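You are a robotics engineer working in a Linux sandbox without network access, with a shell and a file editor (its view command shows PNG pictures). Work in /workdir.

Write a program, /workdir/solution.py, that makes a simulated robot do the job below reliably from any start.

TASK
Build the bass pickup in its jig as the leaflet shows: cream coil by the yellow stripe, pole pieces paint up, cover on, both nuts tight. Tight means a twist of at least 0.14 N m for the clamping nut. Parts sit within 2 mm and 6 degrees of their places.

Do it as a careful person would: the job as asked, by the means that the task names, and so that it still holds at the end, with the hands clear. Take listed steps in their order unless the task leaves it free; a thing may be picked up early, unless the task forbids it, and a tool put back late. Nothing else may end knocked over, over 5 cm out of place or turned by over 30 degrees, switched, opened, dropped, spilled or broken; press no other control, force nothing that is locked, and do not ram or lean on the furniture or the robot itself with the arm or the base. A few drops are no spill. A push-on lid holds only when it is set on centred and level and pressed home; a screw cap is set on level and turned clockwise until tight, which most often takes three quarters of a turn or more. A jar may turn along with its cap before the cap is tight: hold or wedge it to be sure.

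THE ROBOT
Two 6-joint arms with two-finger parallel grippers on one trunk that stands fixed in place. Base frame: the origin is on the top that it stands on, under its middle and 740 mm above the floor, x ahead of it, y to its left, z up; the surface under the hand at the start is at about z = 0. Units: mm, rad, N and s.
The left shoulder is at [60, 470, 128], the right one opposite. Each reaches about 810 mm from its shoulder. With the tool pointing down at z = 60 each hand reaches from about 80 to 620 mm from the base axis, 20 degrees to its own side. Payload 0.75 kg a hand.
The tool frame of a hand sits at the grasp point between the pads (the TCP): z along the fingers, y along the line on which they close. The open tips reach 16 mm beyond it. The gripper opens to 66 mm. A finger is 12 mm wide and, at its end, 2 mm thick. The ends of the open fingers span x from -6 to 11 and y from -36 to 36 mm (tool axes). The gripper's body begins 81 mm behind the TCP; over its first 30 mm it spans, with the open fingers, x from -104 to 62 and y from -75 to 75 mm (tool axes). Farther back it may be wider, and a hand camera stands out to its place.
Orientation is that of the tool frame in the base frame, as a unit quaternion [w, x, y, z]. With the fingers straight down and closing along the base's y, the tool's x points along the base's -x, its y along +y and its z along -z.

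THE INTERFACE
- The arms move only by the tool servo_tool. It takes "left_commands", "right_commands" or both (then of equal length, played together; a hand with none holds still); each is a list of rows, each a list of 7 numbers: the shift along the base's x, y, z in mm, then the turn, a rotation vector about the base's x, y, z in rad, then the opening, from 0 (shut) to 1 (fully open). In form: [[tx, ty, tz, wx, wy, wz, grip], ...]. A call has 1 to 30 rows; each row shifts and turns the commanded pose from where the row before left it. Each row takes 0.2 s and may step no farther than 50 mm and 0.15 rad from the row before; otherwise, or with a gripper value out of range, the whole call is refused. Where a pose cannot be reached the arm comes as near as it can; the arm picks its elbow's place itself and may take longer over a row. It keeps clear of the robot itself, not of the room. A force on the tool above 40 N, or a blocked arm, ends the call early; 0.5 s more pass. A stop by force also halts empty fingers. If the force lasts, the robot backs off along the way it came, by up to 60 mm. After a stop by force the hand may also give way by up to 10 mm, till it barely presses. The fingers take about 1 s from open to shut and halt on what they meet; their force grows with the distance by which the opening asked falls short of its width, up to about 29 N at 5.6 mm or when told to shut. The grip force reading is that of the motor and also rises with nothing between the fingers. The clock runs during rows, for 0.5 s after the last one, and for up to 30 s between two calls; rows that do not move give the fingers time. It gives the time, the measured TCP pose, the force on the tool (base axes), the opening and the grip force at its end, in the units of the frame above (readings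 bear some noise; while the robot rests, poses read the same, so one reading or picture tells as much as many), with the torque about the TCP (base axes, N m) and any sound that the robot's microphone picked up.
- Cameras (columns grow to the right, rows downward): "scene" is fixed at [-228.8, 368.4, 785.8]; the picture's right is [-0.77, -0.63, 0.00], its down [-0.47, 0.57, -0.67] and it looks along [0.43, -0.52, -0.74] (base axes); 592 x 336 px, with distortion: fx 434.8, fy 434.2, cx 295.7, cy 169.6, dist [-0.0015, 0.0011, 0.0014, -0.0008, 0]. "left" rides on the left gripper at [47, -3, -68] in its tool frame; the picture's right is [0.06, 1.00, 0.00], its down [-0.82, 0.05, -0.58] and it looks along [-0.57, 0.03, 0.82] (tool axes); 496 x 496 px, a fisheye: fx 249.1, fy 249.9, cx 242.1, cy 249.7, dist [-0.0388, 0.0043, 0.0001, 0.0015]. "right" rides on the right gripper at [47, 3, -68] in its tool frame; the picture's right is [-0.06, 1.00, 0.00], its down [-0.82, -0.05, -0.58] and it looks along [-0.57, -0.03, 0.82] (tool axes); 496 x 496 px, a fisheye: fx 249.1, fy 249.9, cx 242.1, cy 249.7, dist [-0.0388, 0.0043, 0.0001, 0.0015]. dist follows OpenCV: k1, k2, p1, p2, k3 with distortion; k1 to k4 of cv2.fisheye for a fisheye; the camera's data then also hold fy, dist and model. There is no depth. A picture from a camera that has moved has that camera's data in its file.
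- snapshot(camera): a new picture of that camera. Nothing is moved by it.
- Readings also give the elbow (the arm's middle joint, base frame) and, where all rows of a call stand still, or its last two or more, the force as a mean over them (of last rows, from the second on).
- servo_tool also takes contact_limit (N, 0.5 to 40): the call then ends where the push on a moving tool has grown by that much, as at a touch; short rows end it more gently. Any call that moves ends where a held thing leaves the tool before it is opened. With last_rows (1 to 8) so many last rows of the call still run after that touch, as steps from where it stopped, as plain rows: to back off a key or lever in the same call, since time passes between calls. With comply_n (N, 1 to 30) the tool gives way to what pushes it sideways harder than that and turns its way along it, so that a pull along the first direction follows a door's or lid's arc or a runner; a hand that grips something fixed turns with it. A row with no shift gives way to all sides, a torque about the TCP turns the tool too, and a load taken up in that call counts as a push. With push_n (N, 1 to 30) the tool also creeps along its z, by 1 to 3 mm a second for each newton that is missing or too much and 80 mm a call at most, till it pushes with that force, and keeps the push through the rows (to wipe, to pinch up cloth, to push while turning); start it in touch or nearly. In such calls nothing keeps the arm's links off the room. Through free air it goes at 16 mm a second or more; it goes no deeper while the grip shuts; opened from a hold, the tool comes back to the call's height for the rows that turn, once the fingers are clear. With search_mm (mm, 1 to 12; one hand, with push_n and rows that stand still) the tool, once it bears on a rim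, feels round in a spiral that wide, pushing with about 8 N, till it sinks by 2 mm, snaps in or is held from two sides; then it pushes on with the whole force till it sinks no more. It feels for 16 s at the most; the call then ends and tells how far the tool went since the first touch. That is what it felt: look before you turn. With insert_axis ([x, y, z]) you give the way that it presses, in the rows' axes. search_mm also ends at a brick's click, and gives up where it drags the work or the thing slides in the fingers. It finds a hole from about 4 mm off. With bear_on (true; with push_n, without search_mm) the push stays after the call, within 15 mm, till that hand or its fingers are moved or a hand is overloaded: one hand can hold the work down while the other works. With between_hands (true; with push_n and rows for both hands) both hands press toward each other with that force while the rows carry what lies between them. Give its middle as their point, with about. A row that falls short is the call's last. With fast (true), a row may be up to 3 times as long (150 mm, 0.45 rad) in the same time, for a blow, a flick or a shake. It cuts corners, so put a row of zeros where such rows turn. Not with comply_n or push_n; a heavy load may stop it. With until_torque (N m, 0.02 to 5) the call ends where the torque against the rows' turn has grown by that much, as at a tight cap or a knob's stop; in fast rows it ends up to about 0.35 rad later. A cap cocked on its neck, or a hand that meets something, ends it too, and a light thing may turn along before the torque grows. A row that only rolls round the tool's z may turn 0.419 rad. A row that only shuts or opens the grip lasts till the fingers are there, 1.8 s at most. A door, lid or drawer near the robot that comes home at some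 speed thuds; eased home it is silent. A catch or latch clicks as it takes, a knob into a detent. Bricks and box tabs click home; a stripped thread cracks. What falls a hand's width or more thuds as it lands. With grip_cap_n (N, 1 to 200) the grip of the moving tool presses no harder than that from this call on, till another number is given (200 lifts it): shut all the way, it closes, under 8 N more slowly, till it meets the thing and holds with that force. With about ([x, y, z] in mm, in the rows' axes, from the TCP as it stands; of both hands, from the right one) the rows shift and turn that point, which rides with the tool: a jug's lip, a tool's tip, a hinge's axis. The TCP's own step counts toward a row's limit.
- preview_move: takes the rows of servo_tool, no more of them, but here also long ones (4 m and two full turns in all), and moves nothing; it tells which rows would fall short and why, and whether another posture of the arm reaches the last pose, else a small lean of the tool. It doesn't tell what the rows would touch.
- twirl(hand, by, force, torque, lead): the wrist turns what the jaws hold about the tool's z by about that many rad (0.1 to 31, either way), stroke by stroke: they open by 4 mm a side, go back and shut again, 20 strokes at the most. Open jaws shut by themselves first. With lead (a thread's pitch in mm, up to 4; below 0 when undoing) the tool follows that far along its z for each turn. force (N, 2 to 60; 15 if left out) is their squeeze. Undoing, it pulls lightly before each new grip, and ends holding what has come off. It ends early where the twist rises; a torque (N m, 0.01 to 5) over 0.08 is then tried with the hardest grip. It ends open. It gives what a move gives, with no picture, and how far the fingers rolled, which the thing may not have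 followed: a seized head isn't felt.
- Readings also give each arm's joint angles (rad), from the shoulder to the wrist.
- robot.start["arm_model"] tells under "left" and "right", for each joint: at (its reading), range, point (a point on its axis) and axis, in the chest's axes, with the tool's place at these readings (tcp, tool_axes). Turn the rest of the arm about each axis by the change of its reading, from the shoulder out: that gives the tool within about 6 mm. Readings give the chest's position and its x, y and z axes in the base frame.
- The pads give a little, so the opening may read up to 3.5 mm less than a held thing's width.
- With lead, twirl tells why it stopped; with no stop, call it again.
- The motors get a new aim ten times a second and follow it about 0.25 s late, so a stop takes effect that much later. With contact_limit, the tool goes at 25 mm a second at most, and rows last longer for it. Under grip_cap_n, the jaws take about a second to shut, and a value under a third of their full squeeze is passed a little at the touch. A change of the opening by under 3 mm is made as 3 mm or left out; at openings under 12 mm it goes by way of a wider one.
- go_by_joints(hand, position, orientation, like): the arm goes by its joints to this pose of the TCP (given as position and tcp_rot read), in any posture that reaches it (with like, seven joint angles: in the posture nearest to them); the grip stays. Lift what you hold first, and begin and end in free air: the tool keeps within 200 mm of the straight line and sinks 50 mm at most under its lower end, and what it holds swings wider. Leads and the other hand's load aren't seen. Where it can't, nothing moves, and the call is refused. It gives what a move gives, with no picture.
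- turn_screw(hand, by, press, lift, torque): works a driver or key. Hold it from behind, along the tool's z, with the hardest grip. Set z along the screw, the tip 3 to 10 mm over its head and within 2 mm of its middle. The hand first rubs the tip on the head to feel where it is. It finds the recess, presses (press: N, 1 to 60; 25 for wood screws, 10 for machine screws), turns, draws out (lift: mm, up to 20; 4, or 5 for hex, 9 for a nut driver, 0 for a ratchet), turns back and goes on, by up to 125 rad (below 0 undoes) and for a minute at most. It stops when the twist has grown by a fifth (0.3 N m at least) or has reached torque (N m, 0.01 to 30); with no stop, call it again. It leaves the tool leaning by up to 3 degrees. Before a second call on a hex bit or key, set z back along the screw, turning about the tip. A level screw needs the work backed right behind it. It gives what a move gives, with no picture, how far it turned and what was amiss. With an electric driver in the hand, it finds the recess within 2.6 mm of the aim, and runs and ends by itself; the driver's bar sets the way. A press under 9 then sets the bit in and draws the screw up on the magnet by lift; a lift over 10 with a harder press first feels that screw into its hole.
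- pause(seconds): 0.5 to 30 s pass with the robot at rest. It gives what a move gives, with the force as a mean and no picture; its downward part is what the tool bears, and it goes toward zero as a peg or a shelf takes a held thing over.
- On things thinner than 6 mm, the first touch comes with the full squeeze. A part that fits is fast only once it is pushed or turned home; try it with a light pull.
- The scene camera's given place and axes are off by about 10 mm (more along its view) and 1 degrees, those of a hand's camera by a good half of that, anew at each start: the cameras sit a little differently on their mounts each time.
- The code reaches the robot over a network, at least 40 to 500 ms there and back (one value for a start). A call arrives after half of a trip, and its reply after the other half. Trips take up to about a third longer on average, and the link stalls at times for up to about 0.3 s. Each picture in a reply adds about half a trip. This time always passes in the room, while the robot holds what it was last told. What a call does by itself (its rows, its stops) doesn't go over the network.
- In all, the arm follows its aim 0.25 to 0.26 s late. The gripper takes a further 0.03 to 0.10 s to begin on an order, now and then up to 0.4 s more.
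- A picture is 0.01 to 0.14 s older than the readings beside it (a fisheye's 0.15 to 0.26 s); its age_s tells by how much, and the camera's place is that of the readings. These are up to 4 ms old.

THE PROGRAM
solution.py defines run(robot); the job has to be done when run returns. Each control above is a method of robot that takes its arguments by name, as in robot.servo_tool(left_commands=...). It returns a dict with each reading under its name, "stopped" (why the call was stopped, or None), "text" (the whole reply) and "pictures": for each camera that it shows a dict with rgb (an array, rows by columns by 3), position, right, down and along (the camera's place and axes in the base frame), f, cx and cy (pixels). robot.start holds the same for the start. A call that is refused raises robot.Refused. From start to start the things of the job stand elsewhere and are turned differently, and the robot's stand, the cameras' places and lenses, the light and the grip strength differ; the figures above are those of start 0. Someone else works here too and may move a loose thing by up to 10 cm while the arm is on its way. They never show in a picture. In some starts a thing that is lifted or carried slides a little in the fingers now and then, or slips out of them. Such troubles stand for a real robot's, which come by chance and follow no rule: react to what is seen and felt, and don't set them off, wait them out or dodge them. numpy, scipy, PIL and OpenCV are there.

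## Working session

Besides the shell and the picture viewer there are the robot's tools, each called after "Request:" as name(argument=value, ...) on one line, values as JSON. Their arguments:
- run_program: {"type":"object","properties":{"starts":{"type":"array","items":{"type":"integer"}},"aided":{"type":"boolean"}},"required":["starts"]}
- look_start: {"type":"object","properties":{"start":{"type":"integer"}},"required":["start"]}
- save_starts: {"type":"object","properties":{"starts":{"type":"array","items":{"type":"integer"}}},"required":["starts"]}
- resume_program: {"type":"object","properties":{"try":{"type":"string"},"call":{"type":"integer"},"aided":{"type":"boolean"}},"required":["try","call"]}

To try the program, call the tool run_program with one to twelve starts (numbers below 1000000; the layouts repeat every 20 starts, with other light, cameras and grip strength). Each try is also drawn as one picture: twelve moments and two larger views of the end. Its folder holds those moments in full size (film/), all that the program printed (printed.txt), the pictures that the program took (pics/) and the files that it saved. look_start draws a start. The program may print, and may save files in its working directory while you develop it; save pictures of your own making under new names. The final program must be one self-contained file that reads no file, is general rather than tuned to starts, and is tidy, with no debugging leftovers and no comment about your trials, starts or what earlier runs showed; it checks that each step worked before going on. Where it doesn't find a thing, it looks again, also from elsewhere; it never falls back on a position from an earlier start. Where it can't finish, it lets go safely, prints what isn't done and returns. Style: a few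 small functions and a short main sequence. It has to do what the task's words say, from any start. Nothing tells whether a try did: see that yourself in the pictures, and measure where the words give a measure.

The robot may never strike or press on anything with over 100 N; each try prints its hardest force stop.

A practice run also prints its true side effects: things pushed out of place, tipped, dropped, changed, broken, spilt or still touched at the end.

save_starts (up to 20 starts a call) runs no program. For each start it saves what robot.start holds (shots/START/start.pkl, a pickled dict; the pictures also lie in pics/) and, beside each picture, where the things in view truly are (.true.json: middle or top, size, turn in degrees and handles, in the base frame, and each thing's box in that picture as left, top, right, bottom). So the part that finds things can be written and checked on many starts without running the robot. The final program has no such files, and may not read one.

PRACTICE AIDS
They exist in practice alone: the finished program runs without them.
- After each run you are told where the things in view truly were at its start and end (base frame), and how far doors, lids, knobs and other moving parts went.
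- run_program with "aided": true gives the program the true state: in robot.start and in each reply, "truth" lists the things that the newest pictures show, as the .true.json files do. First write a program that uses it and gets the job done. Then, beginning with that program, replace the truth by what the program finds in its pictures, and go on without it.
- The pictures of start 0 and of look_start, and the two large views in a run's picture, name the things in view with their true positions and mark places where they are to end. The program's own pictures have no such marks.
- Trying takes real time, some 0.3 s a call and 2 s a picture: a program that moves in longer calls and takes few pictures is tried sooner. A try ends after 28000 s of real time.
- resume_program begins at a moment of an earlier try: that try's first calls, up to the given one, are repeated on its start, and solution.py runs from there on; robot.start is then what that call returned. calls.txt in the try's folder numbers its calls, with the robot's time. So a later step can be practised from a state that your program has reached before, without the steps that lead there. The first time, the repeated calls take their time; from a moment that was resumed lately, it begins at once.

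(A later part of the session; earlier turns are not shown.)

```bash
cd /workdir && cat src/e_finding.py src/f_bench.py
```

```text
# ------------------------------------------------- finding things, calibrating

KINDS = {"cream": "coil", "black": "coil", "red": "pole", "blue": "pole"}
ROUND = ("pole", "nut")
REST_HEIGHT = {"jig": 0, "rack": 0, "plate": 14, "coil": 0, "cover": 0}
# How far a pose may be off, in mm and rad along and about its own axes.
FREE = [15, 15, 15, 0.1, 0.1, 0.2]
ON_TABLE, ASKEW = [8, 8, 0.8, 0.005, 0.005, 0.2], [8, 8, 4, 0.08, 0.12, 0.2]
STANDING, LYING = [4, 4, 0.6, 0.004, 0.004, 0.001], [0.8, 4, 4, 0.2, 0.01, 0.001]
ERROR_SIZES = np.r_[np.radians([1, 0.7, 0.7, 2, 2, 1.5, 0.15]), 7, 7, 7, np.radians([0.7] * 3)]

Sight = collections.namedtuple("Sight", "view name fit")


class Thing:
    def __init__(self, kind, place, name=None):
        self.kind, self.pose, self.name = kind, place, name or KINDS.get(kind, kind)
        self.shape, self.done = SHAPES[self.name], False

    @property
    def middle(self):
        return apply(self.pose, self.shape.size * Z / 2)

    @property
    def top(self):
        return apply(self.pose, self.shape.corners)[:, 2].max()

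    @property
    def upright(self):
        return self.pose[2, 2] > 0.7 and self.name != "coil on edge"

    def covers(self, point, margin):
        """Whether a point lies over or under the thing."""
        return self.shape.distance(apply(inv(self.pose), [[*point[:2], self.pose[2, 3] + 1]]))[0] < margin

    def same(self, other):
        return other.kind == self.kind and self.covers(other.middle, 3)


def blobs(mask, least):
    """The pixels (column, row) of each connected patch."""
    count, labels, stats, _ = cv2.connectedComponentsWithStats(mask.astype(np.uint8))
    return [np.argwhere(labels == label)[:, ::-1] for label in range(1, count) if stats[label, 4] >= least]


def colour_masks(view):
    red, blue, light = view.tints()
    grey = (red > 0.14) & (red < 0.4) & (blue > -0.06)
    masks = {"any": np.hypot(red, blue) > 0.17, "teal": (blue > 0.1) & (blue < 0.35) & (red < -0.05),
             "red": (red > 0.58) & (blue > -0.15), "blue": (blue > 0.34) & (red < 0.15), "nut": (blue < -0.22) & (red > 0.15),
             "bare": (np.hypot(red, blue) > 0.12) | (light < -0.3), "copper": (red > 0.55) & (blue < -0.05) & (blue > -0.5),
             "rack": (red > 0.35) & (red < 0.52) & (blue > -0.25) & (blue < 0) & (light > -0.1),
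             "plate": (red > 0.14) & ((blue < -0.25) | (light > 0.6)), "cover": grey & (light > 0),
             "cream": grey & (light > 0) & ((blue < 0.14) | (light > 0.75)), "black": grey & (light < 0)}
    return {name: mask & view.usable for name, mask in masks.items()}


def sight_fingers(view):
    """Where the fingers are in the camera frame, which shows how the camera is mounted."""
    shape, usable, view.usable = finger_edges(view.width), view.usable, view.rim
    grey = view.image.mean(2)
    strength = cv2.GaussianBlur(np.minimum(np.hypot(*np.gradient(grey)), 10) * (cv2.erode(grey, np.ones((5, 5))) < 70), (0, 0), 1.5)
    start = inv(view.arm.nominal_mount)
    offsets = np.array(list(itertools.product(np.arange(-16, 16.1, 1.6), repeat=3)))
    merit = view.sample(view.project(apply(start, shape.points[::2]) + offsets[:, None]), strength).sum(1)
    fits = [view.fit(shape, shift(*offset) @ start, [8, 8, 8, 0.015, 0.015, 0.015]) for offset in offsets[np.argsort(-merit)[:30]]]
    view.usable = usable
    return Sight(view, "fingers", max(fits, key=lambda fit: fit.count))


def sight_flat(view, name, mask, play):
    """Fits of a flat-lying shape to those patches of the mask that have about its size."""
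    shape, z, sights = SHAPES[name], REST_HEIGHT[name], []
    size = shape.size
    for pixels in blobs(mask, 120):
        middle, sides, angle = cv2.minAreaRect(np.float32(view.ground(pixels, z + size[2] * 0.6)[:, :2]))
        if not (0.75 < max(sides) / size[1] < 1.3 and -10 < min(sides) - size[0] < 10 + size[2]):
            continue
        start = inv(view.camera) @ shift(*middle, z) @ turn(Z, angle + 90 * (sides[0] > sides[1]))
        fit = max((view.fit(shape, start @ turn(Z, spin) @ shift(x, y), play, (10, 6, 4, 2, 2))
                   for spin in ((0, 180) if name == "jig" else (0,)) for x, y in ((0, 0), (5, 0), (-5, 0), (0, 8), (0, -8))),
                  key=lambda fit: fit.count)
        if fit.score > 0.72 and fit.count > 0.55 * len(shape.points):
            sights.append(Sight(view, name, fit))
    return sights


def calibrate(arms, jig, sights):
    """Fit both arms' errors and the jig's place to all sights. The jig stays put, and all else lies level."""
    weights = []
    for _, name, fit in sights:
        noise = {"fingers": [0.02] * 3 + [1e-4] * 3, "jig": [0.3] * 3 + [1e-3] * 3}.get(name, [99, 99, 0.4, 1e-3, 1e-3, 9])
        weights.append(np.linalg.cholesky(np.linalg.inv(fit.spread + np.diag(np.square(noise)))).T)

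    def misses(x):
        errors, result = dict(zip(arms, x[3:].reshape(-1, 13) * ERROR_SIZES)), [x[3:]]
        cameras = {view: view.arm.true_pose(view.q, errors[view.arm]) @ view.arm.mount(errors[view.arm])
                   for view in {sight.view for sight in sights}}
        for (view, name, fit), weight in zip(sights, weights):
            seen = (view.arm.mount(errors[view.arm]) if name == "fingers" else cameras[view]) @ fit.pose
            known = (np.eye(4) if name == "fingers" else shift(*x[:2]) @ turn(Z, x[2]) if name == "jig"
                     else levelled(seen, REST_HEIGHT[name]))
            result.append(weight @ between(np.eye(4), inv(seen) @ known))
        return np.concatenate(result)

    start = np.concatenate([jig.pose[:2, 3], [heading(jig.pose[:3, 0])]] + [arm.errors / ERROR_SIZES for arm in arms])
    x = least_squares(misses, start, loss="soft_l1", f_scale=2, ftol=1e-4, max_nfev=25).x
    jig.pose = shift(*x[:2]) @ turn(Z, x[2])
    for arm, errors in zip(arms, x[3:].reshape(-1, 13)):
        arm.errors = errors * ERROR_SIZES
    return misses(x)


COUNTS = {"red": 4, "blue": 4, "nut": 2}
PITS = {"rack": RACK_FLOOR, "coil": 0}
COLOURED = {"pole": (SHAPES["pole"].solids()[1:], 15 * Z), "nut": (SHAPES["nut"].solids(), 18 * Z)}


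def lying(name, angle):
    """A pole or a nut on its side, with its middle over the origin and its top end toward the angle."""
    radius, _, length = SHAPES[name].drums[-1]
    return shift(z=min(radius, 11)) @ turn(Z, angle) @ turn(Y, 90) @ shift(z=-length / 2)


def level(things, point):
    """The height of the surface under a point."""
    return max([0] + [thing.pose[2, 3] + high[2] for thing in things for low, high in thing.shape.boxes
                      if (np.abs(apply(inv(thing.pose), point)[:2]) < high[:2]).all()])


def attitudes(name, flat):
    """The ways in which a pole or a nut can rest, each with the height of the surface there and how odd it is."""
    ways = [np.eye(4), shift(z=SHAPES[name].size[2]) @ turn(X, 180)] + [lying(name, angle) for angle in range(0, 360, 20)]
    levels = {0} | {round(thing.pose[2, 3] + high[2]) for thing in flat for _, high in thing.shape.boxes}
    pits = {(round(thing.pose[2, 3] + PITS[thing.name]), round(thing.top)) for thing in flat if thing.name in PITS and name == "pole"}
    return ([(shift(z=z) @ way, z, 0.12 * (z > 0) + 0.05 * (way[2, 2] < -0.9)) for z in levels for way in ways]
            + [(shift(z=floor), rim, 0) for floor, rim in pits])


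def play_of(name, place):
    return ON_TABLE if name not in ROUND else STANDING if abs(place[2, 2]) > 0.9 else LYING


def overlap(view, masks, kind, place):
    """How well a pole or a nut at this place agrees with a view's colours; None if it is out of sight."""
    name, T = KINDS.get(kind, kind), inv(view.camera) @ place
    outlines = [view.project(apply(T, corners)) for corners in COLOURED[name][0]]
    low, high = np.int32(np.vstack(outlines).min(0)) - 4, np.int32(np.vstack(outlines).max(0)) + 6
    window = np.s_[low[1]:high[1], low[0]:high[0]]
    if low.min() < 0 or high.max() > len(view.rim) or (high - low).max() < 16:
        return None
    mask, usable, drawn = masks[kind][window], view.usable[window], np.zeros((high - low)[::-1], np.uint8)
    for outline in outlines:
        cv2.fillConvexPoly(drawn, cv2.convexHull(np.int32((outline - low) * 8)), 1, shift=3)
    if usable[drawn > 0].mean() < 0.8:
        return None
    bare = view.sample(view.project(apply(T, np.linspace(2 * Z, 7 * Z, 4))), masks["bare"]).mean()
    return (mask & (drawn > 0)).sum() / (mask | (drawn > 0) & usable).sum() * (0.75 + 0.25 * bare)


def spot_small(views, masks, kind, ground, flat, known):
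    """The poles of one colour, or the nuts, whose places agree with all views and are not known yet."""
    name, found = KINDS.get(kind, kind), [(np.inf, place) for place in known]
    shape, centre, rests = SHAPES[name], COLOURED[name][1], attitudes(name, flat)

    def agreement(place):
        scores = [overlap(view, masks[view], kind, place) for view in views]
        scores = sorted((score for score in scores if score is not None), reverse=True)
        count = max(2, round(0.6 * len(scores)))
        return sum(scores[:count]) / count

    patches = [(view, pixels) for view in views for pixels in blobs(masks[view][kind], 12 if name == "pole" else 60)]
    for view, pixels in sorted(patches, key=lambda patch: -len(patch[1])):
        pixel = pixels.mean(0)[None]
        spot = view.ground(pixel, 12)[0]
        area = len(pixels) * np.sum((spot - view.camera[:3, 3]) ** 2) / view.focal.prod()
        if area > {"pole": 400, "nut": 1200}[name] or ground.room(spot[None])[0] < 2 or any(
                np.linalg.norm(view.ground(pixel, other[2])[0] - other) < shape.size[0] / 2 + 4
                for other in (apply(T, centre) for _, T in found)):
            continue
        middles = {z: view.ground(pixel, z)[0] for z in {apply(rest, centre)[2].round() for rest, _, _ in rests}}
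        levels = {z: level(flat, middle) for z, middle in middles.items()}
        places = [(shift(*(middles[z] - apply(rest, centre))[:2]) @ rest, odd) for rest, surface, odd in rests
                  for z in [apply(rest, centre)[2].round()] if abs(levels[z] - surface) < 1.5]
        choices = []
        for score, place, odd in sorted(((agreement(T) - odd, T, odd) for T, odd in places), key=lambda choice: -choice[0])[:5]:
            if score > 0.33:
                fit = view.fit(shape, inv(view.camera) @ place, play_of(name, place), (5, 3, 2, 2))
                choices.append((agreement(view.camera @ fit.pose) + 0.3 * fit.score - odd, view.camera @ fit.pose))
        score, place = max(choices, key=lambda choice: choice[0], default=(0, None))
        if score > 0.63 and all(np.linalg.norm(apply(place, centre) - apply(T, centre)) > shape.size[0] for _, T in found):
            found.append((score, place))
    return [Thing(kind, place) for _, place in sorted(found, key=lambda choice: -choice[0])[len(known):COUNTS[kind]]]


def cover_paint(views, paints, name, ground, known):
    """Poses of a flat thing, the best first, at which it fills a patch of its paint in all views. Found by random descent."""
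    low, high = SHAPES[name].boxes[0]
    half, random = (high - low) / 2, np.random.default_rng(0)
    grid = np.array(list(itertools.product((-1, 0, 1), np.linspace(-1, 1, 7), [0])))
    rim = grid[np.abs(grid).max(1) == 1]
    probes = np.vstack([grid * (half - 3), rim * half + 6 * np.trunc(rim)])
    weights = np.r_[np.ones(len(grid)) / len(grid), -np.ones(len(rim)) / len(rim)]
    solids = [apply(thing.pose, corners) for thing in known for corners in thing.shape.solids()[thing.name == "jig":]]
    maps = {view: cv2.GaussianBlur(paints[view] * (2 - 0.7 * view.silhouette(solids, inv(view.camera))) - view.usable, (0, 0), 1.5)
            for view in views}
    seeds = np.vstack([view.ground(np.argwhere(paints[view][::3, ::3])[:, ::-1] * 3, 15) for view in views])
    seeds = seeds[(ground.room(seeds) > 0) & (np.hypot(seeds[:, 0] - 250, 0.7 * seeds[:, 1]) < 360)]
    cells = np.unique(np.round(seeds / 15), axis=0, return_index=True)[1]
    if len(cells) == 0:
        return []
    states = np.c_[seeds[random.choice(cells, 120)], random.uniform(0, 180, 120), np.zeros((120, 2))]
    for step in range(24):
        spread = np.array([20, 20, 8, 40, 5, 8]) * 0.88 ** step
        tries = states[:, None] + spread * random.normal(size=(len(states), 24, 6)) * (np.arange(24) > 0)[:, None]
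        tries = np.clip(tries.reshape(-1, 6), [-999, -999, half[2], -999, -30, -45], [999, 999, 60, 999, 30, 45])
        turns = Rotation.from_euler("ZXY", tries[:, 3:], degrees=True).as_matrix()
        points = tries[:, None, :3] + probes @ turns.transpose(0, 2, 1)
        scores = np.mean([view.sample(view.project(apply(inv(view.camera), points)), maps[view]) for view in views], 0) @ weights
        scores -= 0.001 * np.abs(tries[:, 4:]).sum(1)
        best = scores.reshape(-1, 24).argmax(1) + 24 * np.arange(len(states))
        best = best[np.argsort(-scores[best])][:max(len(best) * 4 // 5, 30)]
        states = tries[best]
    fresh = [all(np.linalg.norm(state[:2] - other[:2]) > 6 for other in states[:index]) for index, state in enumerate(states)]
    return [pose(turns[index], tries[index, :3]) for index in best[fresh][:4]]


def fit_views(views, shape, starts, others):
    """Fit a pose to the four views that show it best. Gives how well they agree with it, and the pose."""
    def shown(view):
        points = apply(inv(view.camera) @ starts[0], shape.points)
        return view.sample(view.project(points), view.usable).mean() ** 2 / np.linalg.norm(points.mean(0))

    def fit(view, place, *options, partners=()):
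        to_camera = inv(view.camera)
        return view.fit(shape, to_camera @ place, *options, [(other.shape, to_camera @ other.pose) for other in others], partners)

    views = sorted(views, key=shown, reverse=True)[:4]
    best = max((fit(views[0], start, ASKEW, (8, 5, 4, 3), partners=views[1:]) for start in starts), key=lambda fit: fit.count)
    place = views[0].camera @ best.pose
    fits = [fit(view, place, [1, 1, 1, 0.01, 0.01, 0.01], (4, 2, 2)) for view in views]
    return np.mean(sorted(fit.score * (fit.count > 25) for fit in fits)[-3:]), place


def spot_flat(views, masks, kind, ground, known):
    """The rack, the baseplate, a coil or the cover, however it lies: a list of one, or of none."""
    name, choices = KINDS.get(kind, kind), []
    paints = {view: masks[view][kind] | masks[view]["copper"] & (name == "coil") for view in views}
    for middle in cover_paint(views, paints, name, ground, known):
        for form, paint in [(name, kind)] + [("coil on edge", "copper")] * (name == "coil"):
            shape, others = SHAPES[form], [thing for thing in known if thing.name != "stand"]
            flat = levelled(middle, middle[2, 3])
            starts = [T @ shift(z=-shape.size[2] / 2) for T in [middle, flat] + [middle @ turn(Y, 20 * way) for way in BOTH]]
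            score, place = fit_views(views, shape, starts, others)
            face = apply(place, [(0, y, shape.size[2]) for y in (-19, 0, 19)])
            painted = np.mean([view.sample(view.project(apply(inv(view.camera), face)), masks[view][paint]).mean() > 0.5 for view in views])
            log("   flat", kind, form, score, painted, place[:3, 3], place)
            if score > 0.6 and painted > 0.2:
                choices.append((score, Thing(kind, place, form)))
    return [thing for _, thing in sorted(choices, key=lambda choice: -choice[0])[:1]]


class Ground:
    """A map of what stands ahead of the robot and is too big to be a part: the leaflet and the mat's rim."""

    CELL, CORNER, SIZE = 4.0, np.array([180, -700]), (150, 350)

    def __init__(self):
        self.cells = np.c_[np.argwhere(np.ones(self.SIZE)) * self.CELL + self.CORNER, np.zeros(np.prod(self.SIZE))]
        self.open, self.distance = self.cells[:, 0] < 200, np.full(self.SIZE, 999.0)

    def add(self, views, masks, things):
        for view in views:
            seen = apply(inv(view.camera), self.cells)
            bare = cv2.morphologyEx(np.uint8(view.usable & ~masks[view]["any"] & (view.tints()[2] > -0.8)),
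                                    cv2.MORPH_OPEN, np.ones((7, 7), np.uint8))
            shown = view.sample(view.project(seen).reshape(*self.SIZE, 2), bare).ravel() > 0.9
            self.open |= shown & (np.linalg.norm(seen, axis=1) < 600)
        for thing in things:
            self.open |= thing.shape.distance(apply(inv(thing.pose), self.cells + thing.pose[2, 3] * Z)) < 14
        taken = cv2.morphologyEx(np.uint8(~self.open).reshape(self.SIZE), cv2.MORPH_OPEN,
                                 cv2.getStructuringElement(cv2.MORPH_ELLIPSE, (15, 15)))
        labels = cv2.connectedComponents(taken)[1]
        taken &= np.isin(labels, labels[-1])
        self.distance = self.CELL * (cv2.distanceTransform(1 - taken, cv2.DIST_L2, 5) - cv2.distanceTransform(taken, cv2.DIST_L2, 5))

    def room(self, points):
        """How far points lie from those things, which lean back as the leaflet does."""
        feet = points[:, :2] - 0.45 * points[:, 2:] * [1, 0]
        index = np.int32(np.round((feet - self.CORNER) / self.CELL))
        inside = np.clip(index, 0, np.subtract(self.SIZE, 1))
        return self.distance[inside[:, 0], inside[:, 1]] + self.CELL * np.maximum(-index[:, 0], 0)


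# ------------------------------------------------------- the bench as a whole

SURVEY = [(200, 380, 190, 0), (160, 230, 190, -100), (170, 230, 190, 170), (190, 230, 190, 0), (190, 60, 190, 0)]
FAR_SURVEY = [(330, 130, 170, 20), (350, 300, 170, -20)]
HUBS = [(200, 220), (100, 220), (0, 220), (240, 300)]  # roomy places for rolling the wrist
JIG_VIEWS = [(30, 110, 0, 0), (60, 110, -90, 0), (20, 110, -45, 15), (20, 110, 80, -15), (30, 120, 20, -20)]


class Bench:
    """Both arms and what is known of the things on the table."""

    def __init__(self, robot):
        self.robot, self.arms = robot, [Arm(robot, hand) for hand in ("left", "right")]
        self.bodies, self.ground, self.things, self.jig = robot_bodies(self.arms), Ground(), [], None
        self.working, self.mishaps = self.arms[0], []  # the arm in use; tool poses at which this step went wrong
        self.studs = {}  # for each stud's y in the jig: the arm that put its nut on, and where that arm found it

    def look(self, arm):
        return View(arm, self.robot.snapshot(camera=arm.hand)["pictures"][arm.hand])

    def margins(self, T, width, things=()):
        """The gripper's distance at T from the table and each obstacle, in units of the least that feels safe."""
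        points = gripper_points(width)
        safe, points = 2 + 0.1 * (16 - points[:, 2]), apply(T, points)
        near = [(thing.shape, thing.pose) for thing in things if np.linalg.norm(thing.pose[:3, 3] - T[:3, 3]) < 300]
        gaps = [points[:, 2], self.ground.room(points)] + [shape.distance(apply(inv(place), points))
                                                           for shape, place in self.bodies + near]
        return (np.array(gaps) / safe).min(1)

    def lowest(self, arm, T):
        """The height of the lowest point of the gripper and its load."""
        load = [] if arm.held is None else [apply(arm.load, arm.held.shape.corners)]
        return apply(T, np.vstack([gripper_points(arm.opening)] + load))[:, 2].min()

    def above(self, arm, T, extra=0):
        """T, raised till the gripper and its load pass over everything on the table."""
        floor = max([STUD_TOP] + [thing.top for thing in self.things if thing is not arm.held]) + 14 + extra
        return shift(z=max(floor - self.lowest(arm, T), 0)) @ T

    def routes(self, arm, goal):
        """Ways to the goal posture as lists of postures: up, across and down, the low and direct ones first."""
        for extra in (0, 25, 60):
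            over = [arm.solve(self.above(arm, arm.true_pose(q), extra), q) for q in (arm.q, goal)]
            if any(q is None for q in over):
                continue
            yield [*over, goal]
            for x, y in HUBS:
                hub = arm.posture(shift(x, arm.side * y, max(arm.true_pose(q)[2, 3] for q in over)) @ DOWN)
                if hub is not None:
                    yield [over[0], *(np.where(arm.clockwise, q, hub) for q in over), over[1], goal]

    def travel(self, arm, T):
        """Take the tool, and what it holds, to T by a way that keeps clear of everything."""
        goal, best = arm.posture(T), (0.3, None)
        for route in self.routes(arm, goal) if goal is not None else ():
            legs = [arm.line(a, b) for a, b in zip([arm.q] + route, route)]
            if any(leg is None for leg in legs):
                continue
            across = [arm.true_pose(q) for leg in legs[1:-1] for q in leg][:-1]
            room = min([min(self.margins(P, arm.opening)[1:].min(), 4 - (self.above(arm, P) - P)[2, 3] / 2) for P in across], default=4)
            best = max(best, (room, legs), key=lambda option: option[0])
            if room > 2:
                break
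        if best[1] is None:
            raise Trouble("no clear way leads to a pose")
        for leg in best[1]:
            if np.abs(leg[-1] - arm.q).max() > 0.012 and arm.follow(leg, rest=1):
                raise Trouble("the arm met something on its way")

    def park(self, arm):
        self.travel(arm, shift(230, arm.side * 400, 220) @ DOWN)

    def use(self, arm):
        """Get the other arm out of this one's way."""
        self.working, other = arm, self.arms[1 - self.arms.index(arm)]
        if other.side * other.tool[1, 3] < 380 or other.tool[2, 3] < 190:
            self.park(other)

    def nearest(self, point):
        return min(self.arms, key=lambda arm: np.linalg.norm(point - arm.points[0]))

    def safe(self, arm, T):
        return self.margins(T, arm.opening, self.things).min() > 1.5 and arm.posture(T) is not None

    def views(self, arm, poses):
        """Pictures from as many of the tool poses as can be reached safely."""
        self.use(arm)
        views = []
        for T in poses:
            if self.safe(arm, T):
                self.travel(arm, T)
                arm.send([], rest=3)
                views.append(self.look(arm))
        return views

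    def survey(self, arm, stations, twist=0):
        return self.views(arm, [shift(x, arm.side * y, z) @ turn(Z, arm.side * angle + twist) @ DOWN for x, y, z, angle in stations])

    def take_stock(self, views, middle=np.zeros(3), radius=np.inf):
        """Replace what is known of the loose things round a point with what these views show."""
        def within(thing):
            return np.linalg.norm((thing.middle - middle)[:2]) < radius

        masks = {view: colour_masks(view) for view in views}
        self.things = [thing for thing in self.things if thing.done or not within(thing)]
        for thing in spot_flat(views, masks):
            if within(thing) and not any(other.name == thing.name and other.covers(thing.middle, 5) for other in self.things):
                self.things.append(thing)
        flat = [thing for thing in self.things if thing.name not in ROUND]
        self.ground.add(views, masks, flat)
        for kind in COUNTS:
            known = [thing.pose for thing in self.things if thing.kind == kind]
            self.things += filter(within, spot_small(views, masks, kind, self.ground, flat, known))
        for thing in self.things:
            thing.done |= thing.name == "rack"

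    def inspect(self, point, radius):
        """Look at a place from all sides, as close by as is safe, and take stock there."""
        arm = self.nearest(point)
        arm.opening, poses = FULL_OPENING, []
        for angle in (-80, 0, 80, 160):
            options = []
            for share in (0, 0.2, 0.4, 0.6):
                x, y = point[:2] + share * ([230, arm.side * 230] - point[:2])
                away = [x, y] - arm.points[0, :2]
                options.append(shift(x, y, 75 + 0.4 * radius + 60 * share) @ turn(Z, heading(away)) @ shift(-10)
                               @ turn(Y, -np.clip((np.linalg.norm(away) - 480) / 4, 0, 30)) @ turn(Z, angle) @ DOWN)
            poses += [T for T in options if self.safe(arm, T)][:1]
        self.take_stock(self.views(arm, poses), point, radius)

    def search(self, twist):
        """Look over the whole table again."""
        self.take_stock([view for arm in self.arms for view in self.survey(arm, SURVEY + FAR_SURVEY, twist)])

    def explore(self):
        """Find the jig, calibrate both arms on it and take stock of the parts."""
        for arm in self.arms:
            arm.anchor()
            arm.move(shift(230, *arm.tool[1:3, 3]) @ DOWN)
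        views, sights = [], []
        for arm in self.arms:
            own = self.survey(arm, SURVEY)
            sights.append(max((sight_fingers(view) for view in own[-3:]), key=lambda sight: sight.fit.count))
            arm.errors[7:] = between(np.eye(4), inv(arm.nominal_mount @ sights[-1].fit.pose))
            for twist in (None, 40, -40):
                own += [] if twist is None else self.survey(arm, SURVEY, twist)
                seen = self.sight_jig(own)
                if seen:
                    break
            else:
                raise Trouble("the jig is nowhere to be seen")
            best = max(seen, key=lambda sight: sight.fit.count)
            self.jig = Thing("jig", levelled(best.view.camera @ best.fit.pose, 0))
            x, y = self.jig.pose[:2, 3]
            close = self.views(arm, [shift(x, y + arm.side * side, z) @ turn(Z, arm.side * angle) @ turn(Y, -lean) @ DOWN
                                     for side, z, angle, lean in JIG_VIEWS])
            sights += seen + self.sight_jig(close)
            views += own + close
        calibrate(self.arms, self.jig, sights)
        for view in views:
            view.update()
        self.ground.add(views, {view: colour_masks(view) for view in views}, [self.jig])
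        views += [view for arm in self.arms[::-1] for view in self.survey(arm, FAR_SURVEY)]
        for view in views:
            mask = colour_masks(view)["any"]
            sights += [Sight(view, name, view.fit(SHAPES[name], sight.fit.pose, FREE, (2,))) for name in ("rack", "plate", "cover")
                       for sight in sight_flat(view, name, mask, [8, 8, 3, 0.02, 0.02, 0.2]) if sight.fit.score > 0.82]
        calibrate(self.arms, self.jig, sights)
        for view in views:
            view.update()
        self.jig.done, self.things = True, [self.jig]
        self.take_stock(views)
        for plate in [thing for thing in self.things if thing.name == "plate"]:
            self.things.append(Thing("stand", levelled(plate.pose, 0)))
            self.things[-1].done = True

    @staticmethod
    def sight_jig(views):
        for view in views:
            view.update()
        return [sight for view in views for sight in sight_flat(view, "jig", colour_masks(view)["teal"], FREE)]
```

```bash
cd /workdir && cat src/a_geometry.py src/a_log.py src/b_arm.py
```

```text
import collections
import functools
import itertools

import cv2
import numpy as np
from scipy.optimize import least_squares
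from scipy.spatial.transform import Rotation

# ------------------------------------------------------------------ geometry

X, Y, Z = np.eye(3)


def unit(v):
    v = np.asarray(v, float)
    return v / (np.linalg.norm(v, axis=-1, keepdims=True) + 1e-12)


def pose(rotation=np.eye(3), place=(0, 0, 0)):
    T = np.eye(4)
    T[:3, :3], T[:3, 3] = rotation, place
    return T


def shift(x=0.0, y=0.0, z=0.0):
    return pose(place=(x, y, z))


def turn(axis, degrees):
    return pose(cv2.Rodrigues(axis * np.radians(degrees))[0])


def inv(T):
    return pose(T[:3, :3].T, -T[:3, :3].T @ T[:3, 3])


def apply(T, points):
    return np.asarray(points, float) @ T[:3, :3].T + T[:3, 3]


def motion(step):
    """The pose for a shift (mm) and a rotation vector (rad)."""
    return pose(cv2.Rodrigues(np.array(step[3:], float))[0], step[:3])


def between(A, B):
    """The shift and rotation vector, in the outer frame, that take pose A to pose B."""
    return np.r_[B[:3, 3] - A[:3, 3], Rotation.from_matrix(B[:3, :3] @ A[:3, :3].T).as_rotvec()]


def displaced(T, step):
    """T after a shift and a turn, both in the outer frame."""
    return pose(motion(step)[:3, :3] @ T[:3, :3], T[:3, 3] + step[:3])


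def axes_pose(axes, place):
    return pose(Rotation.from_matrix(np.transpose(axes)).as_matrix(), place)


def heading(v):
    return np.degrees(np.arctan2(v[1], v[0]))


DOWN = pose(np.diag([-1.0, 1.0, -1.0]))


def levelled(T, z):
    """T laid flat at the height z."""
    return shift(*T[:2, 3], z) @ turn(Z, heading(T[:3, 0]))


def log(*items):
    if len(items) == 4 and hasattr(items[2], "score"):
        d = between(np.eye(4), inv(items[3]) @ items[2].pose)
        items = items[:2] + ("%.2f" % items[2].score, items[2].count, np.r_[d[:3], np.degrees(d[3:])].round(1))
    LINES.append(" ".join(str(np.round(item, 2) if isinstance(item, (np.ndarray, np.floating)) else item) for item in items))
    open("log.txt", "a").write(LINES[-1] + "\n")


LINES = []


# ---------------------------------------------------------------------- arms


JOINTS = [0, 1, 3, 4, 5, 6]
FULL_OPENING = 66.0
ROW_GRID = np.repeat([0.1, np.radians(0.01)], 3)  # the robot rounds a row's numbers to these
# How far (degrees) a joint's command has to lead it to move it backward or forward.
SLACK = np.radians([[-0.12, -0.17, -0.70, -0.10, -0.25, -0.10], [0.12, 0.60, -0.10, 0.10, 0.20, 0.10]])
SHOULDER_SLACK_PER_MM = np.radians([-0.005, -0.0015])


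class Trouble(Exception):
    """A step did not work out."""


class Arm:
    """One arm: its kinematics, their calibration, and moves that allow for the joints' friction."""

    def __init__(self, robot, hand):
        self.robot, self.hand = robot, hand
        model, chest = robot.start["arm_model"][hand], np.array(robot.start["chest position"])
        self.axes = unit(np.array(model["axis"])[JOINTS])
        self.points = np.array(model["point"])[JOINTS] + chest
        self.zero, self.range = np.array(model["at"])[JOINTS], np.array(model["range"])[JOINTS]
        self.flange = axes_pose(model["tool_axes"], model["tcp"] + chest)
        self.side = np.sign(self.points[0, 1])
        self.clockwise = np.eye(6)[5] * np.sign(self.axes[5] @ self.flange[:3, 2])
        self.errors = np.zeros(13)  # six joint offsets, the shoulder's sag, the camera's mount
        self.slack = SLACK.copy()
        self.opening, self.held = FULL_OPENING, None
        self.load = self.taken = self.source = None  # the held thing's pose: in the fingers now, when taken, and on the table
        self.read(robot.start)
        self.command = self.chain(self.q)[0]
        self.nominal_mount = inv(self.command) @ camera_pose(robot.start["pictures"][hand])

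    def chain(self, q):
        """The tool pose, its Jacobian and the joints' places at these joint angles."""
        T, axes, points = np.eye(4), [], []
        for axis, point, angle in zip(self.axes, self.points, q - self.zero):
            axes.append(T[:3, :3] @ axis)
            points.append(apply(T, point))
            rotation = cv2.Rodrigues(axis * angle)[0]
            T = T @ pose(rotation, point - rotation @ point)
        T = T @ self.flange
        return T, np.vstack([np.cross(axes, T[:3, 3] - points).T, np.transpose(axes)]), np.array(points)

    def reach(self, q):
        return np.linalg.norm(self.chain(q)[2][4, :2] - self.points[0, :2])

    def true_pose(self, q, errors=None):
        errors = self.errors if errors is None else errors
        sag = np.eye(6)[1] * errors[6] * (self.reach(q) - 450) / 200
        return self.chain(q + errors[:6] + sag)[0]

    def mount(self, errors=None):
        return motion((self.errors if errors is None else errors)[7:]) @ self.nominal_mount

    @property
    def tool(self):
        return self.true_pose(self.q)

    @property
    def roll(self):
        return self.q @ self.clockwise

    def solve(self, T, q):
        """The joint readings, near q, that truly put the tool at T; None if there are none."""
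        for _ in range(25):
            miss = between(self.true_pose(q), T)
            if np.abs(miss * [1, 1, 1, 200, 200, 200]).max() < 0.02:
                inside = (q > self.range[:, 0] + 0.08) & (q < self.range[:, 1] - 0.08)
                return q if inside.all() and q[2] > 0.3 and q[4] > 0.25 else None
            step = np.linalg.lstsq(self.chain(q + self.errors[:6])[1], miss, rcond=None)[0]
            q = q + step * min(1, 0.5 / np.abs(step).max())
        return None

    def nearby(self, T):
        """The joint readings for a pose close by."""
        q = self.solve(T, self.q)
        if q is None:
            raise Trouble("a pose is out of reach")
        return q

    def posture(self, T):
        """The joint readings of the usual elbow-up posture for T, or None."""
        wrist = apply(T, [0, 0, -200]) - self.points[0]
        bearing = np.arctan2(wrist[1], wrist[0])
        now = self.chain(self.zero)[2][4] - self.points[0]
        q = np.array([self.zero[0] + self.axes[0, 2] * (bearing - np.arctan2(now[1], now[0])), 0.4, 1.3, 0, 1.4, 0])
        roll = between(self.chain(q)[0], T)[3:] @ self.chain(q)[1][3:, 5]
        for q[5] in (roll, roll - np.sign(roll) * 2 * np.pi):
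            found = self.solve(T, q.copy())
            if found is not None:
                return found
        return None

    def read(self, reply):
        """Take the joint angles that agree best with a reply's joint and pose readings."""
        hand = self.hand
        seen = pose(Rotation.from_quat(np.roll(reply[hand + "_tcp_rot"], -1)).as_matrix(), reply[hand + "_position"])
        q = np.array(reply[hand + "_joint angles"])[JOINTS]
        T, J, _ = self.chain(q)
        weight = 1 / np.array([0.1] * 3 + [0.001] * 3)
        self.q = q + np.linalg.lstsq(np.vstack([J * weight[:, None], np.eye(6) / 0.0007]),
                                     np.r_[between(T, seen) * weight, np.zeros(6)], rcond=None)[0]
        self.width, self.reply = reply[hand + "_gripper_width"], reply

    def gap(self):
        """How far each joint's command leads it."""
        T, J, _ = self.chain(self.q)
        gap = np.linalg.solve(J, between(T, self.command))
        return gap + np.linalg.solve(J, between(self.chain(self.q + gap)[0], self.command))

    def leads(self, q):
        leads = self.slack.copy()
        leads[:, 1] += SHOULDER_SLACK_PER_MM * self.reach(q)
        return leads

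    def anchor(self):
        """Set the robot's commanded pose to a known one that holds the arm where it is."""
        T = self.chain(self.q + self.leads(self.q).mean(0))[0]
        self.command = pose(T[:3, :3], T[:3, 3].round(1))
        quaternion = np.roll(Rotation.from_matrix(T[:3, :3]).as_quat(), 1).tolist()
        try:
            self.read(self.robot.go_by_joints(hand=self.hand, position=self.command[:3, 3].tolist(), orientation=quaternion))
        except self.robot.Refused as refusal:
            raise Trouble(str(refusal)) from refusal

    def send(self, commands, rest=2, **options):
        """Play commanded joint angles as rows. Gives why the robot stopped early, or None."""
        rows, grip = [], self.opening / FULL_OPENING
        for q in commands:
            T = self.chain(q)[0]
            step = between(self.command, T)
            count = int(np.ceil(max(np.linalg.norm(step[:3]) / 45, np.linalg.norm(step[3:]) / 0.14, 1e-6)))
            for left in range(count, 0, -1):
                step = np.round(between(self.command, T) / left / ROW_GRID) * ROW_GRID
                rows.append([*step.tolist(), grip])
                self.command = displaced(self.command, step)
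        rows += [[0.0] * 6 + [grip]] * rest
        for first in range(0, len(rows), 30):
            self.read(self.robot.servo_tool(**{self.hand + "_commands": rows[first:first + 30]}, **options))
            short = [key for key in self.reply if "out of reach" in key]
            if self.reply["stopped"] or short:
                why = self.reply["stopped"] or short[0]
                log("STOP", self.hand, self.tool[:3, 3], self.reply["stopped"] or [line for line in self.reply["text"].split("\n") if "reach" in line])
                self.anchor()
                return why
        return None

    def follow(self, path, rest=2, **options):
        """Move through joint angles, each joint led by as much as its friction takes."""
        q, gap, commands = self.q, self.gap(), []
        for goal in path:
            back, forward = self.leads(goal)
            lead = back + (forward - back) * np.clip(0.5 + (goal - q) / np.radians(0.3), 0, 1)
            if np.abs(lead - gap).max() > np.radians(0.3):
                commands.append(q + 0.85 * lead + 0.15 * gap)
            commands.append(goal + lead)
            q, gap = goal, lead
        return self.send(commands, rest, **options)

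    def settle(self, T, within=0.3, tries=6):
        """Bring the tool to T through free air, learning the leads as it goes. Gives the miss (mm)."""
        for _ in range(tries):
            goal, miss = self.nearby(T), between(self.tool, T)
            if np.linalg.norm(miss[:3]) < within and np.linalg.norm(miss[3:]) < within * 0.02:
                break
            share = np.clip(0.5 + (goal - self.q) / np.radians(0.3), 0, 1)
            why = self.follow([goal], rest=3)
            if why is None:
                self.slack += 0.3 * np.array([1 - share, share]) * np.clip(goal - self.q, -0.01, 0.01)
            elif "out of reach" not in why:
                raise Trouble("the arm met something")
        return np.linalg.norm(between(self.tool, T)[:3])

    def move(self, T, rest=2):
        """Go straight to a pose close by."""
        path = self.line(self.q, self.nearby(T))
        why = "a pose is out of reach" if path is None else self.follow(path, rest)
        if why:
            raise Trouble(why)

    def set_jaws(self, opening):
        self.opening = opening
        self.send([], rest=1)
        self.send([], rest=2)

    def line(self, start, end):
        """Joint angles along the tool's straight line from one posture to another, or None."""
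        a, b = self.true_pose(start)[:3, 3], self.true_pose(end)[:3, 3]
        count = int(max(np.linalg.norm(b - a) / 30, np.abs(end - start).max() / 0.13)) + 1
        path = []
        for share in np.linspace(0, 1, count + 1)[1:]:
            q = start + share * (end - start)
            path.append(self.solve(pose(self.true_pose(q)[:3, :3], a + share * (b - a)), q))
            if path[-1] is None:
                return None
        return path
```

```bash
cd /workdir && cat src/g_plans.py src/i_main.py
```

```text
# ------------------------------------------------------------- choosing grips

GRIP_WIDTH = {"plate": 57, "cover": 57, "coil": 18, "pole": 9, "nut": 22}
SPARE = (15, 12, 8)  # by how much the fingers open wider than a thing, as there is room
LET_GO = 7
DETOUR = 20  # the cost of setting a part down and taking it anew
TIP_HEIGHT = {"plate": -4, "cover": 7, "coil": 3}
# For each angle between the tool and a round thing's axis: the height of the grip and how far the tips go past it.
ROUND_GRIPS = {"pole": {0: (17, 3.5), 10: (17, 3), 20: (17, 2.5), 30: (17, 2), 40: (10, 0.3), 70: (10, 2), 90: (11, 3), 110: (11, 2), 135: (11, 0.3)},
               "nut": {0: (25, 5), 15: (25, 4), 45: (25, 4), 70: (25, 5), 90: (25, 6), 110: (24, 5), 135: (22, 4)}}

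Move = collections.namedtuple("Move", "cost arm grip source target")
NO_MOVE = Move(np.inf, None, None, None, None)


def grips(name, angles):
    """Tool poses in a thing's frame at these angles to its axis, each with a cost for leaning and for being off centre."""
    if name not in ROUND:
        return [((lean / 10) ** 2 + abs(along) / 2,
                 shift(0, along, TIP_HEIGHT[name] + abs(lean) / 12) @ turn(X, lean) @ turn(Z, 90) @ DOWN @ shift(-3, 0, -16))
                for lean in (0, 15, -15, 22, -22, 30, -30) for along in (0, 20, -20)]
    return [((angle / 10) ** 2 if angle < 35 else 2 * (angle in (70, 110)),
             shift(z=height) @ turn(Y, -angle) @ turn(Z, flip) @ DOWN @ shift(-3, 0, depth - 16))
            for angle, (height, depth) in ROUND_GRIPS[name].items() if angles[0] <= angle <= angles[1] for flip in (0, 180)[:1 + (angle > 0)]]


def opening_for(name, spare=SPARE[-1]):
    return min(GRIP_WIDTH[name] + spare, FULL_OPENING)


def spun(thing, place, angles):
    """A thing's pose turned about the vertical through its middle."""
    middle = apply(place, thing.shape.size * Z / 2)
    return [shift(*middle) @ turn(Z, angle) @ shift(*-middle) @ place for angle in angles]


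def alike(thing, place):
    """The poses that can't be told from this one."""
    if thing.name not in ROUND:
        return spun(thing, place, (0, 180))
    return spun(thing, place, range(0, 360, 15)) if abs(place[2, 2]) > 0.9 else [place]


def easiest(bench, arm, thing, places, grip):
    """Of these places of a thing, the one at which the grip is least awkward, with its cost."""
    others, best = [other for other in bench.things if other is not thing], (np.inf, None)
    reaches = [np.linalg.norm(apply(place @ grip, -200 * Z)[:2] - arm.points[0, :2]) for place in places]
    for place, reach in zip(places, reaches):
        far = (max(reach - 490, 0) / 20) ** 2 + (max(230 - reach, 0) / 20) ** 2
        if reach > 600 or far > best[0]:
            continue
        margins = bench.margins(place @ grip, opening_for(thing.name), others)
        cost = far + np.sum(np.maximum(3 - margins[1:], 0) ** 2) + (1 + (place @ grip)[0, 0]) / 10
        cost += 10 * sum(np.linalg.norm(between(place @ grip, T) / [15, 15, 200, 0.4, 0.4, 0.6]) < 1 for T in bench.mishaps)
        q = arm.posture(place @ grip) if margins[0] > 0 and margins[1:].min() > 0.4 and cost < best[0] else None
        if q is not None:
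            cost += np.sum(np.square([max(0.6 - q[4], 0) * 6, max(abs(q[5]) - 2.5, 0) * 3, q[5] / 4]))
            best = min(best, (cost, place), key=lambda option: option[0])
    return best


def best_move(bench, thing, sources, targets, angles):
    """The least awkward way to take a thing at one of the sources and put it at one of the targets."""
    best = NO_MOVE
    for cost, grip in sorted(grips(thing.name, angles), key=lambda option: option[0]):
        for arm in bench.arms if cost < best.cost else ():
            taking, source = easiest(bench, arm, thing, sources, grip)
            if cost + taking < best.cost:
                putting, target = easiest(bench, arm, thing, targets, grip)
                best = min(best, Move(cost + taking + putting, arm, grip, source, target), key=lambda move: move.cost)
    return best


def free_spots(bench, thing, near):
    """Places on the table with room for a thing, those closest to near first."""
    spots = np.array([(x, y, 5.0) for x in range(130, 420, 40) for y in range(-320, 321, 40)])
    obstacles = bench.bodies + [(other.shape, other.pose) for other in bench.things if other is not thing]
    room = np.min([bench.ground.room(spots) - 20] + [shape.distance(apply(inv(place), spots)) for shape, place in obstacles], 0)
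    spots = spots[room > thing.shape.size.max() / 2 + 25]
    return [shift(x, y) for x, y, _ in sorted(spots, key=lambda spot: np.linalg.norm(spot - near))]


def next_move(bench, thing, seat):
    """A part's move into its seat, or else to a free spot and an attitude from which it gets there more easily."""
    sources, seats, seating = alike(thing, thing.pose), alike(thing, seat), (0, 0 if thing.name == "nut" else 30)
    best = best_move(bench, thing, sources, seats, seating) if thing.upright else NO_MOVE
    righting = (0, 30) if thing.upright or thing.name not in ROUND else (35, 50)
    to_stand, to_lie = (best_move(bench, thing, sources, sources, angles).cost / 2 for angles in (righting, (60, 135)))
    for spot in free_spots(bench, thing, (seat[:3, 3] + thing.middle) / 2)[:24]:
        if DETOUR + min(to_stand, to_lie) >= best.cost:
            break
        standing = spun(thing, spot, range(0, 360, 15))
        onward = DETOUR + best_move(bench, thing, standing, seats, seating).cost
        if onward + to_stand < best.cost:
            first = best_move(bench, thing, sources, standing, righting)
            best = min(best, first._replace(cost=first.cost + onward), key=lambda move: move.cost)
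        if onward + to_lie + DETOUR < best.cost and thing.name in ROUND and not thing.upright:
            second = best_move(bench, thing, spun(thing, spot @ lying(thing.name, 0), range(0, 360, 30)), standing, righting)
            first = best_move(bench, thing, sources, [second.source], (60, 135)) if second.arm else second
            best = min(best, first._replace(cost=first.cost + second.cost + onward + DETOUR), key=lambda move: move.cost)
    return best


def unload(bench, arm):
    """Rise clear, and set down what the hand still holds the way it lay before."""
    if not holding(arm):
        bench.things = [thing for thing in bench.things if thing is not arm.held]
        arm.held = None
        return let_go(bench, arm)
    thing, corners = arm.held, apply(arm.source, arm.held.shape.corners)
    rest = shift(*-corners.mean(0)[:2], -corners[:, 2].min()) @ arm.source
    places = [T for spot in free_spots(bench, thing, arm.tool[:3, 3])[:10] for T in spun(thing, spot @ rest, range(0, 360, 45))]
    place = easiest(bench, arm, thing, places, inv(arm.taken))[1]
    put_down(bench, arm, arm.source if place is None or thing.name == "plate" else place)


def recover(bench, step, twist):
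    """After a mishap: empty the hand and look round the spot; everywhere, if the part is missing or mishaps go on."""
    bench.mishaps.append(bench.working.tool)
    unload(bench, bench.working)
    bench.inspect(bench.working.tool[:3, 3], 130)
    if len(bench.mishaps) > 3 or sum(thing.kind == step.kind for thing in bench.things) < COUNTS.get(step.kind, 1):
        bench.search(twist)


def persist(bench, action, step):
    """Do a step, trying anew after each mishap."""
    bench.mishaps = []
    for twist in (None, 0, 40, -40, 80, -80, 20):
        try:
            if twist is not None:
                recover(bench, step, twist)
            return action(bench, step)
        except Trouble as trouble:
            last = trouble
            log("TROUBLE", trouble)
    raise last


def withdraw(bench):
    """Let go of whatever is held and take both hands away from the work."""
    for action in (lambda: holding(bench.working) and unload(bench, bench.working), lambda: let_go(bench, bench.working),
                   lambda: bench.park(bench.working)):
        try:
            action()
        except Trouble as trouble:
            print("While withdrawing:", trouble)


def run(robot):
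    bench, steps = Bench(robot), make_steps()
    jobs = [(build, step) for step in steps] + [(tighten, step) for step in steps[:-3:-1]]
    try:
        bench.explore()
        while jobs:
            persist(bench, *jobs[0])
            jobs.pop(0)
    except Trouble as trouble:
        print(f"Stopped because {trouble}. Not done:", ", ".join(f"{action.__name__} {step.kind}" for action, step in jobs))
    withdraw(bench)
```

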